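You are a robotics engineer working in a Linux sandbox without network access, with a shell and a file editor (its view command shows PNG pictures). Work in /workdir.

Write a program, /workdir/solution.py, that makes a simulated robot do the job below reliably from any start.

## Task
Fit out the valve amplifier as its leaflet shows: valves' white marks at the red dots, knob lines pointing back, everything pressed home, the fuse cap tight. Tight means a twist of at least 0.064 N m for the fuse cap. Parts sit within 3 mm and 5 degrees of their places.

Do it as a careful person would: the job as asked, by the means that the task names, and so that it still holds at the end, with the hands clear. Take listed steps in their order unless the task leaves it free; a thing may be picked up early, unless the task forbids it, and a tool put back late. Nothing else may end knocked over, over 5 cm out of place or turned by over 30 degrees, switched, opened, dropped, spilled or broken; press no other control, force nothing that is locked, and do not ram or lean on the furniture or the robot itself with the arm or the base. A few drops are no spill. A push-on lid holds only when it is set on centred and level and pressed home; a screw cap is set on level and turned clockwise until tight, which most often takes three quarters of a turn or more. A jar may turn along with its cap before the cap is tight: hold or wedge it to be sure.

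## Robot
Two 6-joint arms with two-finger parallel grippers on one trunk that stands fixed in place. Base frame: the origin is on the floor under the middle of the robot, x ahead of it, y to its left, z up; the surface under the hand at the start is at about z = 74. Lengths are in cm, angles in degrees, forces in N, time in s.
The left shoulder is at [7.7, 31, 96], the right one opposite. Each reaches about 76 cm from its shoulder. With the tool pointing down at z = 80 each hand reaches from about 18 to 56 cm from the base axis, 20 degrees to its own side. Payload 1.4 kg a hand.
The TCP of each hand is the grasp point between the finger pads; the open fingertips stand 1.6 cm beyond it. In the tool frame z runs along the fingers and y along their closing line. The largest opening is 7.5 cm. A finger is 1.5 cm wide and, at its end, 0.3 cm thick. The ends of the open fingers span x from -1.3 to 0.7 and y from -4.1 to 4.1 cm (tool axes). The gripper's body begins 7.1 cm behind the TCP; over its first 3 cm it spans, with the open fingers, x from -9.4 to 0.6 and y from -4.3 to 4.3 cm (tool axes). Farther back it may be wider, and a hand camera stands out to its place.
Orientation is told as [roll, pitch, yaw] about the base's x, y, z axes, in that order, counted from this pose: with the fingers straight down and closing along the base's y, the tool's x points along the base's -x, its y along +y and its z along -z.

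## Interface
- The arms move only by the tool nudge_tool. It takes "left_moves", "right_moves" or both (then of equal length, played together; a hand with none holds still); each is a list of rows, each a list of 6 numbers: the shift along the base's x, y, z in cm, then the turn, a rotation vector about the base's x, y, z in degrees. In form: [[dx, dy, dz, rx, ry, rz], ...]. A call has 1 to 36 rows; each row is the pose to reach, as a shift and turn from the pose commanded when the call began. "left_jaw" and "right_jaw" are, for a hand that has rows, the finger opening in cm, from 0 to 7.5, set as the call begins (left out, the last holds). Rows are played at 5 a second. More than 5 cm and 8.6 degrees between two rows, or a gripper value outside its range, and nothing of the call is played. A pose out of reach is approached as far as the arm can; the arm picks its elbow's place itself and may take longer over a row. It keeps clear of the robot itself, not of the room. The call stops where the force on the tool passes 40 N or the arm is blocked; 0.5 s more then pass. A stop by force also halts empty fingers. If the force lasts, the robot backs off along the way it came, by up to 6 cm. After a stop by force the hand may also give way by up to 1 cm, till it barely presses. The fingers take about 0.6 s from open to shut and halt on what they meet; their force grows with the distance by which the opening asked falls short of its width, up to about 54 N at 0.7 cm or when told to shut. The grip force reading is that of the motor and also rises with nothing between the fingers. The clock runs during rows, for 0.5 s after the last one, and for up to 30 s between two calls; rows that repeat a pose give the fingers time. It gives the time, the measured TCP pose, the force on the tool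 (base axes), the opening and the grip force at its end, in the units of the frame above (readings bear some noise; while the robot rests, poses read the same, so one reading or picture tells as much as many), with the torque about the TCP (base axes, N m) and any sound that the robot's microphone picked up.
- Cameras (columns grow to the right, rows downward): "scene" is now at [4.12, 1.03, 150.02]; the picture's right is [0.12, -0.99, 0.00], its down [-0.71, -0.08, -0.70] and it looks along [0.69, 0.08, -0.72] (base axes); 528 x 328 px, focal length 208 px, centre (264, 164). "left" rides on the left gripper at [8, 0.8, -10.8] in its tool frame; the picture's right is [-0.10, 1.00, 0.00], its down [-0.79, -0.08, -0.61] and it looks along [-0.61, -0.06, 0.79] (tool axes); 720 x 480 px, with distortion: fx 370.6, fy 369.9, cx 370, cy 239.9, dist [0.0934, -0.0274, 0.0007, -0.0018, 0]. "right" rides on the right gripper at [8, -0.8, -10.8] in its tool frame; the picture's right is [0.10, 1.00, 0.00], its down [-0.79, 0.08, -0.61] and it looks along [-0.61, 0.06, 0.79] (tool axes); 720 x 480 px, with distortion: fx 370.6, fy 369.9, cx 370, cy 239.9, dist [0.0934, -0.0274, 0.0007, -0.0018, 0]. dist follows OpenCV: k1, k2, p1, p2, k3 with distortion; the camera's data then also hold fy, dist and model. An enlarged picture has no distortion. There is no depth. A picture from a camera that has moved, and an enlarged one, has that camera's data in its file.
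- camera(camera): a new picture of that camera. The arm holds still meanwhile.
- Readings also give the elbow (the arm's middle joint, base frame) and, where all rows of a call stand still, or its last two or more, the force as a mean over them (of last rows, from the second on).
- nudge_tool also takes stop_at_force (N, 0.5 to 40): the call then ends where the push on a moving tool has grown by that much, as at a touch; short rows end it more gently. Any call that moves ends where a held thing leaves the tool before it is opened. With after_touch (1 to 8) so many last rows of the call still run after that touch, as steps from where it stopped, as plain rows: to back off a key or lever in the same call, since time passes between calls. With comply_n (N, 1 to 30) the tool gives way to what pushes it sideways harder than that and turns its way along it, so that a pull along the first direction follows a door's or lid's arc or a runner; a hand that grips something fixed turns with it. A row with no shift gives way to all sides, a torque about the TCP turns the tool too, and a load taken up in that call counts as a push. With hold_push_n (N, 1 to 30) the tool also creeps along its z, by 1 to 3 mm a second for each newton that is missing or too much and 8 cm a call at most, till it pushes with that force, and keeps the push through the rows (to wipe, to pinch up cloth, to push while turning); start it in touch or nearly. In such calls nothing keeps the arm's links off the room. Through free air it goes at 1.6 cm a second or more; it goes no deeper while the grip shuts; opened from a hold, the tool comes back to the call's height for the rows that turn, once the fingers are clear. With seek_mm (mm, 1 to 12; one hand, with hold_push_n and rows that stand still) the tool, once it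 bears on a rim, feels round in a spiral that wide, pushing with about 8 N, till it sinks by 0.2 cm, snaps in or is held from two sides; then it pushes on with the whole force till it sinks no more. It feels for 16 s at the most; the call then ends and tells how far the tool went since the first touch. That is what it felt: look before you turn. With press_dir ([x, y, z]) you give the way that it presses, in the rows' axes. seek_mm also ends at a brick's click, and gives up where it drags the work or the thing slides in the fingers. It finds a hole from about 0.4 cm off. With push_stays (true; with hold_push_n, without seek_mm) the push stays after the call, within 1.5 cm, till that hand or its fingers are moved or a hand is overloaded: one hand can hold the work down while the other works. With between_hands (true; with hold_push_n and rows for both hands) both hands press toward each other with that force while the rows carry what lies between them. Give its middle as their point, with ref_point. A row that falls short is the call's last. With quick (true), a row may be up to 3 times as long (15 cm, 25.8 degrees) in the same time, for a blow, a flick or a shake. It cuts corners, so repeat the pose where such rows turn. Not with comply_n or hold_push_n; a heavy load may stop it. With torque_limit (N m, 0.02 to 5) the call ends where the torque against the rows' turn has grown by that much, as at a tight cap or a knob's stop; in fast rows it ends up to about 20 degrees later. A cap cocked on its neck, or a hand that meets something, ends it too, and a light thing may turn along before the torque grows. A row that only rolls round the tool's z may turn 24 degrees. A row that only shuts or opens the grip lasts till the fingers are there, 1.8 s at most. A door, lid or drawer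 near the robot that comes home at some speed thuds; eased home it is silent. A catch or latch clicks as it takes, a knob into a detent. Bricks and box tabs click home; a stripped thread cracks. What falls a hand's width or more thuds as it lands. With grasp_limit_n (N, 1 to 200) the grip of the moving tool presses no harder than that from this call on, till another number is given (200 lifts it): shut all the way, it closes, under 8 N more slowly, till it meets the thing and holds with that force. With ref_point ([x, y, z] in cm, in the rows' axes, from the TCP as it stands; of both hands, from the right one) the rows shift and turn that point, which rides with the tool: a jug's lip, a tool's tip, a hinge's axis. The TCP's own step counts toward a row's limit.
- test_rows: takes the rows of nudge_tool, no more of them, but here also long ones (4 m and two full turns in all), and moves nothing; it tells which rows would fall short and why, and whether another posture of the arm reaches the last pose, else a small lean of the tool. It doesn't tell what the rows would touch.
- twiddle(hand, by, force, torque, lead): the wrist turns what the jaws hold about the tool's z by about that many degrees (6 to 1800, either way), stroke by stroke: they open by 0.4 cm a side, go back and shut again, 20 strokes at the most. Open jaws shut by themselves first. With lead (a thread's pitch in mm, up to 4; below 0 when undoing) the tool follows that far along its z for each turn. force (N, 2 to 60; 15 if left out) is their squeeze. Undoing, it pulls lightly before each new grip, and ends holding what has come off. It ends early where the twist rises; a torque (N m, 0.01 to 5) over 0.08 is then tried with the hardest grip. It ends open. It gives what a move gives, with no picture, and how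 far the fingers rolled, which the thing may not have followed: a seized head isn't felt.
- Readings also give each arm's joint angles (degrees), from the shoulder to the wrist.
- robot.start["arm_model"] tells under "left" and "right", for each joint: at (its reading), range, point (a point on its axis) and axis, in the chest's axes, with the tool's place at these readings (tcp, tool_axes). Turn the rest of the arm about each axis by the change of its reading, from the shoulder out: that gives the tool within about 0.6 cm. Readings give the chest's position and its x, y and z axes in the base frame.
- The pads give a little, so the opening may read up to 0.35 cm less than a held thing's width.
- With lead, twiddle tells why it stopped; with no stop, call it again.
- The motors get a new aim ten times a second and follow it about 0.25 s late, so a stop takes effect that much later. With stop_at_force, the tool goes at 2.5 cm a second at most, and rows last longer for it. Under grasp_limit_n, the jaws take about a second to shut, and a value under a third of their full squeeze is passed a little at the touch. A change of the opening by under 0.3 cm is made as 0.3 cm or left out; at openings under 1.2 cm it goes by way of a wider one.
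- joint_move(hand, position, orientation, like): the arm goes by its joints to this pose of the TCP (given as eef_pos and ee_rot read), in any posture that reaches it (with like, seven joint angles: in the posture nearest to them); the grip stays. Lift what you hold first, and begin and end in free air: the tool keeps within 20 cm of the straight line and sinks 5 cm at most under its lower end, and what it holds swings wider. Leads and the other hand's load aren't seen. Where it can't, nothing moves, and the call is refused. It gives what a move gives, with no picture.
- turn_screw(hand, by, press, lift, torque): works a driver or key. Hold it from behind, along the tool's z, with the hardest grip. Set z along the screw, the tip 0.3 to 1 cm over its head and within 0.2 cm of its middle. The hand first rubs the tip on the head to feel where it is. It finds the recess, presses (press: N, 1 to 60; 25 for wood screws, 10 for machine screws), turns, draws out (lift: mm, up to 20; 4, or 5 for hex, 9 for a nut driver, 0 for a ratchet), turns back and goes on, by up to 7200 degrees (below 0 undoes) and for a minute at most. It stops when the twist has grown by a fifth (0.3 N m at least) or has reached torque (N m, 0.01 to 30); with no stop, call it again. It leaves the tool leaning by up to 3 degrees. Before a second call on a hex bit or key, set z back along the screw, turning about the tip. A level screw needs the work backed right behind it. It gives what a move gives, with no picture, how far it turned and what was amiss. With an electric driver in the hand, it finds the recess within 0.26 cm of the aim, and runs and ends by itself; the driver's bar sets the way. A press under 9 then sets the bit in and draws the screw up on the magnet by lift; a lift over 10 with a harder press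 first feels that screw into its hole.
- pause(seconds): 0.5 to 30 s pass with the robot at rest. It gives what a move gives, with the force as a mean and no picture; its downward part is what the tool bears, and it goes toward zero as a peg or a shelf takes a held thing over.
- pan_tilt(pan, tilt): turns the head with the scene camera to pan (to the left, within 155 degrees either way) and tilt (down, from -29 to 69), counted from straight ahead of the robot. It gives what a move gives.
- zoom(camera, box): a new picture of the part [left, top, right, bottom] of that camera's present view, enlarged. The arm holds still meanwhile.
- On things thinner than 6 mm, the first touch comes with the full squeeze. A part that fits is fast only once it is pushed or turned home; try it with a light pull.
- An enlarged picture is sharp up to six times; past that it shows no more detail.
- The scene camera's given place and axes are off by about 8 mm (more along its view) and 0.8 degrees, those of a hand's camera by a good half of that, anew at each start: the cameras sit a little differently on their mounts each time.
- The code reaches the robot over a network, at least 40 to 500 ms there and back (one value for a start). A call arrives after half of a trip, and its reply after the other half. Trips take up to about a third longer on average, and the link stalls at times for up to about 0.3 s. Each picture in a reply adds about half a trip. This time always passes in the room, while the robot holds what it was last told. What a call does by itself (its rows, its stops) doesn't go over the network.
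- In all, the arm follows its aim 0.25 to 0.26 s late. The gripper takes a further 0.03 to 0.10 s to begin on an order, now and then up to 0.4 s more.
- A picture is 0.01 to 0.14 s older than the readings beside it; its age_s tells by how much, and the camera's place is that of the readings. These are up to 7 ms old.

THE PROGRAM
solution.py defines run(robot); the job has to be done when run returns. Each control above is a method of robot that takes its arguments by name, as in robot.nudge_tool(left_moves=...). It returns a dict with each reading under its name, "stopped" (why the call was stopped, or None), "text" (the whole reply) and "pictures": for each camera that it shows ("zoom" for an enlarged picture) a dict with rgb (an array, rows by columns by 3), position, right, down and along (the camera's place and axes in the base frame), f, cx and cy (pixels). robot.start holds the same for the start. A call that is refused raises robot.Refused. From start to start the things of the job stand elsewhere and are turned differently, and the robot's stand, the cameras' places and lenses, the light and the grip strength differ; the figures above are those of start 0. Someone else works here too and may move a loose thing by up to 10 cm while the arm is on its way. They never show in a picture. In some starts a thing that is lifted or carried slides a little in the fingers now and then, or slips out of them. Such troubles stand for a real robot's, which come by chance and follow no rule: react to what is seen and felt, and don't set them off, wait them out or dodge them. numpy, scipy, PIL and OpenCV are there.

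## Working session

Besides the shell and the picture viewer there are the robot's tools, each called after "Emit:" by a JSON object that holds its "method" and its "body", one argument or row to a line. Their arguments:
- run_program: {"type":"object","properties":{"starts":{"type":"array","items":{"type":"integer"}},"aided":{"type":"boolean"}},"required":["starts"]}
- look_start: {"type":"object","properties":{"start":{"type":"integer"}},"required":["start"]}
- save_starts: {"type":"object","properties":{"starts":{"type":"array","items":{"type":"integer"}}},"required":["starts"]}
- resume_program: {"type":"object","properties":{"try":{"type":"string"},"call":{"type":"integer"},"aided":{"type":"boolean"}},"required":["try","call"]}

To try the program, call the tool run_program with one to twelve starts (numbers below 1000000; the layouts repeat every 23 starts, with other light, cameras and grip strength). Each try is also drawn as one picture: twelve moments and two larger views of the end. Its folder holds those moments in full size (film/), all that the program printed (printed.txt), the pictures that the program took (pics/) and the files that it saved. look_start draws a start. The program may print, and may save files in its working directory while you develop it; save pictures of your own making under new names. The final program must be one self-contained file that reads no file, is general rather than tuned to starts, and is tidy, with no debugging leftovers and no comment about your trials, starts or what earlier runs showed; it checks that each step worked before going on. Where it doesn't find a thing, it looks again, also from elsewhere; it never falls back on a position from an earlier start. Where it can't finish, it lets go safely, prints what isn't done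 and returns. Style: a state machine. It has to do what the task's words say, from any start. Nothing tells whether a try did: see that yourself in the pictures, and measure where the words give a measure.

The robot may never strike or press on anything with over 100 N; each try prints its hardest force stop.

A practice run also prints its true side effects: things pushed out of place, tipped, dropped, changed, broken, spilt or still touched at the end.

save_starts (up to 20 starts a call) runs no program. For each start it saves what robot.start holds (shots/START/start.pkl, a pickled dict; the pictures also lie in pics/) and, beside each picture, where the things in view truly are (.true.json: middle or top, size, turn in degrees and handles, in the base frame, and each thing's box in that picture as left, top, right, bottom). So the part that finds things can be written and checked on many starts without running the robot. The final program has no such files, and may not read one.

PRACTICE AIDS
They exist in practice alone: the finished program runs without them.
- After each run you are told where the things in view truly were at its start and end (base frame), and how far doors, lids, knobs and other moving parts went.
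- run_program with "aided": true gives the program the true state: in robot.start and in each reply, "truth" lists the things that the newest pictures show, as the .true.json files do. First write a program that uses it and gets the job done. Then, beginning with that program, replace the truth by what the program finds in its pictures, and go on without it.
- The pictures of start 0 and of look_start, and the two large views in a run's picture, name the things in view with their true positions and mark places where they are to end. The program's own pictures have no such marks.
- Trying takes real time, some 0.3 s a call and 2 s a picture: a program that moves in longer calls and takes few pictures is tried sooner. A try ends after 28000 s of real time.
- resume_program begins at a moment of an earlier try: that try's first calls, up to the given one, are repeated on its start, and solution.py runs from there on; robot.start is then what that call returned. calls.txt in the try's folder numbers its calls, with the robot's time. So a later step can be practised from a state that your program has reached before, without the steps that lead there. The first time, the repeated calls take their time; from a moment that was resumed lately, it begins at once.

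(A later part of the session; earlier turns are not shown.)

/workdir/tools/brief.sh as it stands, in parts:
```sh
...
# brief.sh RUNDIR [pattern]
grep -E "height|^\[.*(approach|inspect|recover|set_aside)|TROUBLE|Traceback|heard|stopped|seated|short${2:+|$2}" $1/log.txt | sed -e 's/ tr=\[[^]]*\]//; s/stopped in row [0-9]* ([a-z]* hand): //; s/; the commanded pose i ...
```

Emit:
{"method": "run_program", "body": {
  "starts": [46,57,56,67,50,53],
  "aided": true
}}

```text
start 46: the program ran to its end; ended at 889 s after 606 calls; force stops 0; side effects: none; picture: runs/034_start46/film.png
truly, at the start (base frame, cm): small driver valve middle [44.7, -25.1, 79.0], turned -37.0 degrees; black output valve middle [43.7, -18.0, 79.9], turned -52.0 degrees; black output valve middle [51.8, -24.2, 79.9], turned -122.0 degrees; red rectifier valve middle [50.8, -17.0, 79.6], turned -102.0 degrees; valve shield middle [62.6, 26.3, 78.8], turned -112.0 degrees; fuse cap middle [41.5, 24.3, 75.1], turned -111.0 degrees; large knob middle [36.9, 15.9, 74.9], turned -51.0 degrees; small knob middle [57.2, -35.2, 74.9], turned -96.0 degrees; white high c key middle [50.7, 44.4, 74.8], turned -91.0 degrees; white d key middle [50.7, 49.8, 74.8], turned -92.0 degrees; black key middle [48.2, 34.0, 75.3], turned -89.0 degrees; white f key middle [50.7, 39.0, 74.8], turned -91.0 degrees; white a key middle [50.7, 55.2, 74.8], turned -92.0 degrees; black key middle [60.0, 34.0, 75.3], turned -88.0 degrees; fuse block middle [54.7, 24.8, 74.8], turned -90.0 degrees; valve block middle [47.8, -21.1, 75.0], turned -82.0 degrees
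truly, at the end (base frame, cm): black output valve middle [53.8, -1.1, 84.9], turned -90.0 degrees; black output valve middle [53.8, 4.7, 84.9], turned -90.0 degrees; red rectifier valve middle [53.8, -6.9, 84.6], turned -90.0 degrees; valve shield middle [53.8, 10.8, 84.0], turned -125.0 degrees; fuse cap middle [48.0, -6.5, 81.6], turned -116.0 degrees; large knob middle [48.0, 2.0, 80.4], turned -89.0 degrees; small knob middle [48.0, 8.2, 80.4], turned -90.0 degrees; white d key middle [50.7, 49.8, 74.8], turned -92.0 degrees; white high c key middle [50.7, 44.4, 74.8], turned -91.0 degrees; white a key middle [50.7, 55.2, 74.8], turned -92.0 degrees; white f key middle [50.7, 39.0, 74.8], turned -91.0 degrees; black key middle [48.2, 34.0, 75.3], turned -89.0 degrees; valve block middle [47.7, -21.1, 75.0], turned -82.0 degrees; black key middle [60.0, 34.0, 75.3], turned -88.0 degrees; fuse block middle [54.6, 24.6, 74.8], turned -91.0 degrees; one-octave synth middle [52.8, 73.2, 76.4], turned -90.0 degrees
driver: it does not go home
All parts are fitted.

start 57: the program ran to its end; ended at 1057 s after 838 calls; force stops 0; side effects: none; picture: runs/034_start57/film.png
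truly, at the start (base frame, cm): small driver valve middle [14.3, -48.2, 79.0], turned -96.0 degrees; black output valve middle [19.8, -43.6, 79.9], turned -111.0 degrees; black output valve middle [18.9, -53.7, 79.9], turned 179.0 degrees; red rectifier valve middle [24.4, -49.1, 79.6], turned -161.0 degrees; valve shield middle [61.6, -30.3, 78.8], turned -126.0 degrees; fuse cap middle [51.9, -15.2, 75.1], turned -129.0 degrees; large knob middle [41.4, -13.1, 74.9], turned -59.0 degrees; small knob middle [28.5, -55.1, 74.9], turned 173.0 degrees; valve block middle [19.3, -48.7, 75.0], turned -141.0 degrees; valve amplifier middle [39.6, -36.8, 79.7], turned -135.0 degrees; amplifier leaflet middle [48.7, -63.5, 87.3], turned -136.0 degrees; black key middle [58.1, -10.0, 75.3], turned -134.0 degrees; fuse block middle [52.3, -23.9, 74.8], turned -112.0 degrees; white f key middle [63.4, -8.2, 74.8], turned -136.0 degrees
truly, at the end (base frame, cm): small driver valve middle [45.4, -30.1, 83.9], turned -134.0 degrees; black output valve middle [37.1, -38.7, 84.9], turned -134.0 degrees; black output valve middle [41.2, -34.5, 84.9], turned -134.0 degrees; red rectifier valve middle [33.1, -42.9, 84.6], turned -134.0 degrees; valve shield middle [45.4, -30.1, 84.0], turned -135.0 degrees; fuse cap middle [29.2, -38.5, 81.6], turned 161.0 degrees; large knob middle [35.1, -32.4, 80.4], turned -135.0 degrees; small knob middle [39.4, -28.0, 80.4], turned -134.0 degrees; valve block middle [19.3, -48.6, 75.0], turned -141.0 degrees; valve amplifier middle [39.4, -36.6, 79.7], turned -134.0 degrees; amplifier leaflet middle [48.7, -63.5, 87.3], turned -136.0 degrees; white d key middle [71.1, -0.6, 74.8], turned -137.0 degrees; white a key middle [74.9, 3.2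, 74.8], turned -137.0 degrees
rectifier: it is not where it was
shield: it does not go home
shield: it does not go home
All parts are fitted.

start 56: the program ran to its end; ended at 36 s after 29 calls; force stops 0; side effects: none; picture: runs/034_start56/film.png
truly, at the start (base frame, cm): glass fuse middle [28.0, 55.9, 76.0], turned -26.0 degrees; small driver valve middle [61.1, 22.0, 79.0], turned -11.0 degrees; black output valve middle [57.0, 28.0, 79.9], turned -26.0 degrees; black output valve middle [67.0, 26.0, 79.9], turned -96.0 degrees; red rectifier valve middle [63.0, 32.0, 79.6], turned -76.0 degrees; valve shield middle [34.0, 60.6, 78.8], turned -31.0 degrees; large knob middle [18.7, 34.0, 74.9], turned -5.0 degrees; small knob middle [46.2, 9.8, 74.9], turned -61.0 degrees; valve amplifier middle [36.8, 39.6, 79.7], turned -45.0 degrees; fuse block middle [28.0, 55.9, 74.8], turned -26.0 degrees; white f key middle [8.3, 63.4, 74.8], turned -46.0 degrees; amplifier leaflet middle [62.6, 54.3, 87.3], turned -44.0 degrees; valve block middle [62.0, 27.0, 75.0], turned -56.0 degrees
truly, at the end (base frame, cm): glass fuse middle [28.0, 55.9, 76.0], turned -26.0 degrees; small driver valve middle [61.1, 22.0, 79.0], turned -11.0 degrees; black output valve middle [57.0, 28.0, 79.9], turned -26.0 degrees; black output valve middle [67.0, 26.0, 79.9], turned -96.0 degrees; red rectifier valve middle [63.0, 32.0, 79.6], turned -76.0 degrees; valve shield middle [34.0, 60.6, 78.8], turned -31.0 degrees; large knob middle [18.7, 34.0, 74.9], turned -5.0 degrees; small knob middle [46.2, 9.8, 74.9], turned -61.0 degrees; white f key middle [8.3, 63.4, 74.8], turned -46.0 degrees; fuse block middle [28.0, 55.9, 74.8], turned -26.0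 degrees; white high c key middle [4.5, 67.2, 74.8], turned -46.0 degrees; white d key middle [0.7, 71.1, 74.8], turned -47.0 degrees; valve amplifier middle [36.8, 39.6, 79.7], turned -45.0 degrees; white a key middle [-3.2, 74.9, 74.8], turned -47.0 degrees
at the outset: the right arm stopped in row 14 (right hand): the arm was blocked (forearm on something outside); the commanded pose is now the measured one
at the outset: the right arm stopped in row 4 (right hand): the arm was blocked (forearm on something outside); the commanded pose is now the measured one
at the outset: the right arm stopped in row 4 (right hand): the arm was blocked (forearm on something outside); the commanded pose is now the measured one
at the outset: the right arm stopped in row 4 (right hand): the arm was blocked (forearm on something outside); the commanded pose is now the measured one
at the outset: the right arm stopped in row 4 (right hand): the arm was blocked (forearm on something outside); the commanded pose is now the measured one
at the outset: the right arm stopped in row 4 (right hand): the arm was blocked (forearm on something outside); the commanded pose is now the measured one
at the outset: the right arm stopped in row 4 (right hand): the arm was blocked (forearm on something outside); the commanded pose is now the measured one
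Not fitted: rectifier, output R, output L, driver, shield, fuse, fuse cap, small knob, large knob

start 67: the program ran to its end; ended at 1032 s after 794 calls; force stops 0; side effects: none; picture: runs/034_start67/film.png
truly, at the start (base frame, cm): glass fuse middle [62.2, -27.8, 76.0], turned -106.0 degrees; small driver valve middle [27.2, -62.9, 79.0], turned -74.0 degrees; black output valve middle [30.7, -56.6, 79.9], turned -89.0 degrees; black output valve middle [33.5, -66.4, 79.9], turned -159.0 degrees; red rectifier valve middle [37.0, -60.1, 79.6], turned -139.0 degrees; valve shield middle [61.2, -37.1, 78.8], turned -131.0 degrees; fuse cap middle [37.2, -15.3, 75.1], turned -165.0 degrees; large knob middle [43.6, -14.6, 74.9], turned -117.0 degrees; valve amplifier middle [39.6, -36.8, 79.7], turned -135.0 degrees; black key middle [58.1, -10.0, 75.3], turned -134.0 degrees; valve block middle [32.1, -61.5, 75.0], turned -119.0 degrees; fuse block middle [62.2, -27.8, 74.8], turned -106.0 degrees; white f key middle [63.4, -8.2, 74.8], turned -136.0 degrees
truly, at the end (base frame, cm): black output valve middle [37.3, -38.8, 84.9], turned -135.0 degrees; black output valve middle [41.4, -34.7, 84.9], turned -135.0 degrees; red rectifier valve middle [33.2, -42.9, 84.6], turned -135.0 degrees; valve shield middle [45.7, -30.4, 84.0], turned 167.0 degrees; fuse cap middle [29.4, -38.5, 81.6], turned 110.0 degrees; large knob middle [43.6, -14.6, 74.9], turned -117.0 degrees; small knob middle [12.2, -47.3, 74.9], turned -131.0 degrees; valve block middle [32.0, -61.5, 75.0], turned -119.0 degrees; valve amplifier middle [39.6, -36.7, 79.7], turned -135.0 degrees
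small knob: it is not to be found
small knob: it is not to be found
small knob: it is not to be found
small knob: it is not to be found
small knob: it is not to be found
small knob: it is not to be found
small knob: it is not to be found
Not fitted: small knob, large knob

start 50: the program ran to its end; ended at 771 s after 537 calls; force stops 0; side effects: none; picture: runs/034_start50/film.png
truly, at the start (base frame, cm): small driver valve middle [52.9, -26.5, 79.0], turned -36.0 degrees; black output valve middle [51.8, -19.4, 79.9], turned -51.0 degrees; black output valve middle [60.0, -25.4, 79.9], turned -121.0 degrees; red rectifier valve middle [58.9, -18.3, 79.6], turned -101.0 degrees; valve shield middle [62.4, 21.6, 78.8], turned -106.0 degrees; fuse cap middle [35.5, 20.9, 75.1], turned -111.0 degrees; large knob middle [41.4, 12.5, 74.9], turned -23.0 degrees; small knob middle [42.7, -26.0, 74.9], turned -137.0 degrees; valve amplifier middle [54.0, 2.0, 79.7], turned -90.0 degrees; black key middle [48.2, 34.0, 75.3], turned -89.0 degrees; white f key middle [50.7, 39.0, 74.8], turned -91.0 degrees; black key middle [60.0, 34.0, 75.3], turned -88.0 degrees
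truly, at the end (base frame, cm): glass fuse middle [48.0, -6.5, 80.8], turned -80.0 degrees; black output valve middle [53.8, -1.1, 84.9], turned -90.0 degrees; black output valve middle [53.8, 4.7, 84.9], turned -90.0 degrees; red rectifier valve middle [53.8, -6.9, 84.6], turned -90.0 degrees; valve shield middle [53.8, 10.8, 84.0], turned -101.0 degrees; fuse cap middle [48.0, -6.5, 81.6], turned -161.0 degrees; large knob middle [48.0, 2.0, 80.4], turned -92.0 degrees; small knob middle [48.0, 8.2, 80.4], turned -90.0 degrees; white d key middle [50.7, 49.8, 74.8], turned -92.0 degrees; white high c key middle [50.7, 44.4, 74.8], turned -91.0 degrees; white f key middle [50.7, 39.0, 74.8], turned -91.0 degrees; black key middle [48.2, 34.0, 75.3], turned -89.0 degrees; white a key middle [50.7, 55.2, 74.8], turned -92.0 degrees; black key middle [60.0, 34.0, 75.3], turned -88.0 degrees; fuse block middle [55.1, 26.7, 74.8], turned -67.0 degrees; one-octave synth middle [52.8, 73.2, 76.4], turned -90.0 degrees
All parts are fitted.

start 53: the program ran to its end; ended at 723 s after 572 calls; force stops 1, the hardest at 40 N; side effects: none; picture: runs/034_start53/film.png
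truly, at the start (base frame, cm): glass fuse middle [54.8, 21.0, 76.0], turned -92.0 degrees; small driver valve middle [49.7, -24.4, 79.0], turned -33.0 degrees; black output valve middle [48.2, -17.4, 79.9], turned -48.0 degrees; black output valve middle [56.7, -22.9, 79.9], turned -118.0 degrees; red rectifier valve middle [55.3, -15.9, 79.6], turned -98.0 degrees; valve shield middle [62.3, 22.7, 78.8], turned -126.0 degrees; fuse cap middle [48.4, 21.3, 75.1], turned -113.0 degrees; large knob middle [42.6, 21.0, 74.9], turned -16.0 degrees; small knob middle [38.4, -28.9, 74.9], turned -125.0 degrees; white d key middle [50.7, 49.8, 74.8], turned -92.0 degrees; white high c key middle [50.7, 44.4, 74.8], turned -91.0 degrees; black key middle [48.2, 34.0, 75.3], turned -89.0 degrees; valve block middle [52.5, -20.1, 75.0], turned -78.0 degrees; white f key middle [50.7, 39.0, 74.8], turned -91.0 degrees; white a key middle [50.7, 55.2, 74.8], turned -92.0 degrees; valve amplifier middle [54.0, 2.0, 79.7], turned -90.0 degrees
truly, at the end (base frame, cm): black output valve middle [53.8, -1.1, 84.9], turned -90.0 degrees; black output valve middle [53.8, 4.7, 84.9], turned -90.0 degrees; red rectifier valve middle [53.8, -6.9, 84.6], turned -90.0 degrees; valve shield middle [53.8, 10.8, 84.0], turned -115.0 degrees; fuse cap middle [48.0, -6.5, 81.6], turned -117.0 degrees; large knob middle [48.0, 2.0, 80.4], turned -90.0 degrees; small knob middle [48.0, 8.2, 80.4], turned -90.0 degrees; white d key middle [50.7, 49.8, 74.8], turned -92.0 degrees; white high c key middle [50.7, 44.4, 74.8], turned -91.0 degrees; white a key middle [50.7, 55.2, 74.8], turned -92.0 degrees; white f key middle [50.7, 39.0, 74.8], turned -91.0 degrees; black key middle [48.2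, 34.0, 75.3], turned -89.0 degrees; valve block middle [52.3, -20.2, 75.0], turned -78.0 degrees; black key middle [60.0, 34.0, 75.3], turned -88.0 degrees; one-octave synth middle [52.8, 73.2, 76.4], turned -90.0 degrees
small knob: the right arm stopped in row 3 (right hand): the force on the tool passed its limit at 40 N (the readings are from after the stop); the commanded pose is now the measured one
All parts are fitted.
```

```bash
cd /workdir; for s in 46 57 53; do echo == $s; grep -B9 "TROUBLE" runs/034_start$s/log.txt | sed -e 's/  */ /g; s/stopped in row [0-9]* ([a-z]* hand): //; s/; the commanded pose is now the measured one//' | cut -c1-210 | head -34; done
```

```text
== 46
 #204 joint0 t=294 off=[ 0.04 0.24 0.64 -0.21 -1.21 0.84] tr=[-0.13 -0.12 0.92 -1.03 -0.3 -0.06] Fz=1 Mz=0.02 o=2.66/30.3 T(53.9, 10.9, 84.4)/0/2 
 #205 nudge2 t=296 off=[ 0.08 0.19 0.62 -0.21 -1.21 0.84] tr=[ 0.07 0.01 -0.08 0.09 0.05 0.05] Fz=0 Mz=0.03 o=2.66/29.9 T(53.9, 10.9, 84.4)/0/2 
 #206 nudge2 t=297 off=[ 0.09 0.18 0.62 -0.21 -1.21 0.74] tr=[-0. -0.04 0.08 -0.08 -0.08 -0.07] Fz=0 Mz=-0.03 o=2.66/30.0 T(53.9, 10.9, 84.4)/0/2 
 #207 nudge27 t=302 off=[ 0.05 0.17 0.43 -0.31 -1.25 0.87] tr=[-0.31 16.28 8.45 31.74 -9.54 1.64] Fz=4 Mz=0.0 o=2.66/30.4 T(53.9, 10.9, 84.4)/0/2 the arm was blocked
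 #208 joint0 t=302 off=[ 0.08 0.2 0.62 -0.28 -1.34 0.87] tr=[-0.02 0.1 0.2 -0.2 -0.04 0.03] Fz=1 Mz=0.05 o=2.66/30.3 T(53.9, 10.9, 84.4)/0/2 
 #209 nudge2 t=304 off=[ 0.08 0.2 0.6 -0.28 -1.34 0.87] tr=[ 0. -0.01 -0.02 0.03 0. 0. ] Fz=1 Mz=0.0 o=2.66/30.4 T(53.9, 10.9, 84.4)/0/2 
 #210 nudge2 t=305 off=[ 0.07 0.2 0.6 -0.28 -1.34 0.87] tr=[-0.01 0.02 -0.03 0.01 -0.01 -0.01] Fz=0 Mz=0.02 o=2.66/30.3 T(53.9, 10.9, 84.4)/0/2 
 #211 sight amplifier 0.50/32 dtool=[ 0. 0. 0. 0.01 -0. -0. ] off=[ 0.07 0.2 0.61 -0.27 -1.34 0.87] 0.2s
 #212 held driver 0.88/298 dtool=[0. 0. 0. 0. 0. 0.] dheld=[-0.17 -0.11 0.02 -1.54 1.91 -0.67] off=[-0.1 0.09 0.62 -1.81 0.55 0.17] 0.1s
TROUBLE press driver Trouble('it does not go home')
== 57
 #56 sight amplifier 0.89/229 dtool=[-0.2 0.11 0. 0.46 -0.14 -0.11] 0.1s
 #56 sight rectifier 0.56/374 dtool=[-0.01 -0. 0.01 -0.01 0.03 -0. ] at=[ 13.92 -48.04 76. ] -7 d=[ 0.1 -0.03 -0. -2.1 ] T(24.4, -49.1, 79.6)/-71/0 0.3s
[56] reach rectifier t=66 cpu=18 
 #57 nudge8 t=69 p=[ 13.41 -47.51 85.23] tr=[ 0.09 0.06 0.62 -0.45 0.13 0.22] Fz=2 Mz=0.05 o=5.2/0.0 T(24.4, -49.1, 79.6)/-71/0 
 #58 sight amplifier 0.83/161 dtool=[-0.05 0.09 -0. 0.19 -0.08 -0. ] 0.0s
 #58 sight rectifier 0.55/355 dtool=[ 0.02 0.01 -0.03 0.06 -0.06 -0.02] at=[ 13.89 -48.04 76. ] -7 d=[-0.02 -0.01 0.01 0.3 ] T(24.4, -49.1, 79.6)/-71/0 0.2s
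 #59 nudge6 t=71 p=[ 13.79 -47.85 80.95] tr=[ 0.07 0.42 0.02 -0.15 0.12 0.18] Fz=1 Mz=0.03 o=5.2/0.0 T(24.4, -49.1, 79.6)/-71/0 
 #60 nudge1 t=72 p=[ 13.85 -47.99 80.92] tr=[ 0.22 0.18 0.08 -0.39 0.31 0.28] Fz=1 Mz=-0.01 o=5.2/0.1 T(24.4, -49.1, 79.6)/-71/0 
 #61 sight rectifier 0.35/343 dtool=[ 0. -0. 0. -0.01 0. 0. ] at=[ 13.89 -48.04 76. ] -7 d=[0. 0. 0. 0.] T(24.4, -49.1, 79.6)/-71/0 0.2s
TROUBLE reach rectifier Trouble('it is not where it was')
--
 #382 nudge2 t=457 off=[-0.1 0.03 1.44 0.12 -0.54 0.6 ] tr=[-0.09 0.08 -0.03 0.07 -0.04 -0. ] Fz=2 Mz=-0.03 o=3.89/35.4 T(45.7, -30.4, 84.0)/-45/0 
 #383 sight amplifier 0.74/21 dtool=[-0.02 -0.03 -0.01 -0.09 0.09 0. ] off=[-0.09 -0.02 1.43 -0.01 -0.53 0.61] 0.2s
 #384 held shield 0.77/71 dtool=[0. 0. 0. 0. 0. 0.] dheld=[-0.06 -0. 0.02 -0.02 0.42 0. ] off=[-0.15 -0.03 1.46 -0.03 -0.11 0.61] 0.0s
 #385 nudge16 t=462 off=[-0.05 -0.13 1.3 -0.29 -0.61 0.53] tr=[ -0.32 11.14 8.16 13.76 -10.14 0.41] Fz=36 Mz=0.0 o=3.86/34.7 T(45.7, -30.4, 84.0)/-44/0 the arm was blocked
 #386 joint0 t=463 off=[-0.01 -0.12 1.41 -0.22 -0.71 0.5 ] tr=[ 0.02 0.14 0.05 -0.07 -0.04 0. ] Fz=1 Mz=-0.01 o=3.86/35.1 T(45.7, -30.4, 84.0)/-44/0 
 #387 nudge2 t=464 off=[-0.03 -0.11 1.41 -0.22 -0.71 0.49] tr=[-0.03 -0.01 0.01 -0.02 -0.02 -0.03] Fz=-0 Mz=0.0 o=3.86/34.8 T(45.7, -30.4, 84.0)/-44/0 
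 #388 nudge2 t=465 off=[-0.03 -0.11 1.41 -0.22 -0.71 0.49] tr=[ 0. -0. -0. 0. 0. -0.] Fz=0 Mz=0.04 o=3.86/35.5 T(45.7, -30.4, 84.0)/-44/0 
 #389 sight amplifier 0.68/20 dtool=[ 0.04 0.01 0.03 0.02 -0.09 0.01] off=[ 0. -0.05 1.44 -0.14 -0.76 0.5 ] 0.1s
 #390 held shield 0.81/70 dtool=[0. 0. 0. 0. 0. 0.] dheld=[-0.08 0.02 -0.06 0.11 0.55 0. ] off=[-0.08 -0.04 1.38 -0.03 -0.21 0.51] 0.0s
TROUBLE press shield Trouble('it does not go home')
--
 #457 nudge11 t=540 off=[-0.11 0.01 1.06 0.13 0.09 0.27] tr=[-0.17 1.13 0.52 0.72 -1.13 -0.13] Fz=4 Mz=0.1 o=3.86/34.5 T(45.6, -30.3, 84.0)/-44/0 
 #458 nudge2 t=542 off=[-0.09 0.04 1.11 0.12 -0.01 0.27] tr=[-0.06 0.02 0.05 -0.03 -0.11 -0.01] Fz=3 Mz=0.04 o=3.86/35.4 T(45.6, -30.3, 84.0)/-44/0 
 #459 sight amplifier 0.60/15 dtool=[-0.02 -0.06 0.01 -0.13 0.04 -0.07] off=[-0.05 -0.03 1.11 0. -0.08 0.2 ] 0.1s
 #460 held shield 0.82/70 dtool=[0. 0. 0. 0. 0. 0.] dheld=[-0.03 -0.01 -0.04 -0.06 0.21 -0. ] off=[-0.08 -0.05 1.07 -0.06 0.14 0.2 ] 0.0s
 #461 nudge16 t=546 off=[-1.04 -0.73 -0.23 -1.68 2.09 0.75] tr=[ -0.13 9.51 7.9 15.99 -12.32 0.16] Fz=37 Mz=0.02 o=3.86/34.7 T(45.6, -30.3, 84.0)/-44/0 
 #462 nudge12 t=549 off=[-0.08 -0.14 1. -0.21 -0.06 0.06] tr=[ 0.05 1.11 0.59 0.69 -1.13 -0.1 ] Fz=3 Mz=0.07 o=3.86/34.6 T(45.6, -30.3, 84.0)/-44/0 
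 #463 nudge2 t=550 off=[-0.04 -0.12 1.06 -0.15 -0.16 -0.06] tr=[-0.02 0.02 0.08 -0.06 -0.12 -0.12] Fz=2 Mz=-0.01 o=3.86/34.1 T(45.6, -30.3, 84.0)/-44/0 
 #464 sight amplifier 0.80/15 dtool=[ 0.04 -0. 0.02 0.05 -0.13 -0.06] off=[ 0. -0.08 1.08 -0.02 -0.22 -0.13] 0.0s
 #465 held shield 0.79/70 dtool=[0. 0. 0. 0. 0. 0.] dheld=[-0. 0.01 -0.08 0.06 -0.05 0. ] off=[ 0. -0.06 1. 0.04 -0.27 -0.13] 0.0s
TROUBLE press shield Trouble('it does not go home')
== 53
[468] reach small knob t=601 cpu=51 
 #469 nudge6 t=603 p=[ 36.06 -29.13 77.49] tr=[ 0.11 0.36 -0.25 -0.66 -0.07 -0.3 ] Fz=1 Mz=-0.08 o=3.66/0.0 T(38.4, -28.9, 74.9)/-35/0 
 #470 nudge1 t=604 p=[ 36.63 -29.13 77.72] tr=[ 0.11 0.23 -0.16 -0.08 -0.47 -0.32] Fz=3 Mz=-0.03 o=3.66/0.1 T(38.4, -28.9, 74.9)/-35/0 
 #471 nudge1 t=605 p=[ 36.56 -28.98 77.68] tr=[ 0.22 0.11 -0.1 0.67 -0.02 0.03] Fz=2 Mz=-0.06 o=3.66/0.0 T(38.4, -28.9, 74.9)/-35/0 
 #472 nudge1 t=606 p=[ 36.32 -28.92 77.56] tr=[ 0.01 0.07 -0.11 0.71 0.3 0.15] Fz=1 Mz=0.01 o=3.66/0.1 T(38.4, -28.9, 74.9)/-35/0 
 #473 sight amplifier 0.68/74 dtool=[-0.09 0.11 0.01 0.33 0.18 0.11] 0.3s
 #473 sight small knob 0.88/201 dtool=[ 0.04 -0.02 0.05 -0.09 -0.09 0.04] at=[ 38.42 -28.76 73.97] -33 d=[-0.01 -0. -0.01 -0.92] T(38.4, -28.9, 74.9)/-35/0 0.0s
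 #474 nudge3 t=607 p=[ 37.34 -29.01 75.67] tr=[ 0.65 1.04 -0.74 -0.45 0.71 0.72] Fz=3 Mz=0.04 o=3.66/0.0 T(38.4, -28.9, 74.9)/-35/0 the force on the tool passed its limit at 40 N (the readings are from after th
 #475 joint0 t=608 p=[ 37.34 -29.01 75.67] tr=[0. 0. 0. 0. 0. 0.] Fz=2 Mz=-0.01 o=3.66/0.0 T(38.4, -28.9, 74.9)/-35/0 
TROUBLE reach small knob Stopped('the right arm the force on the tool passed its limit at 40 N (the readings are from after the stop)')
```

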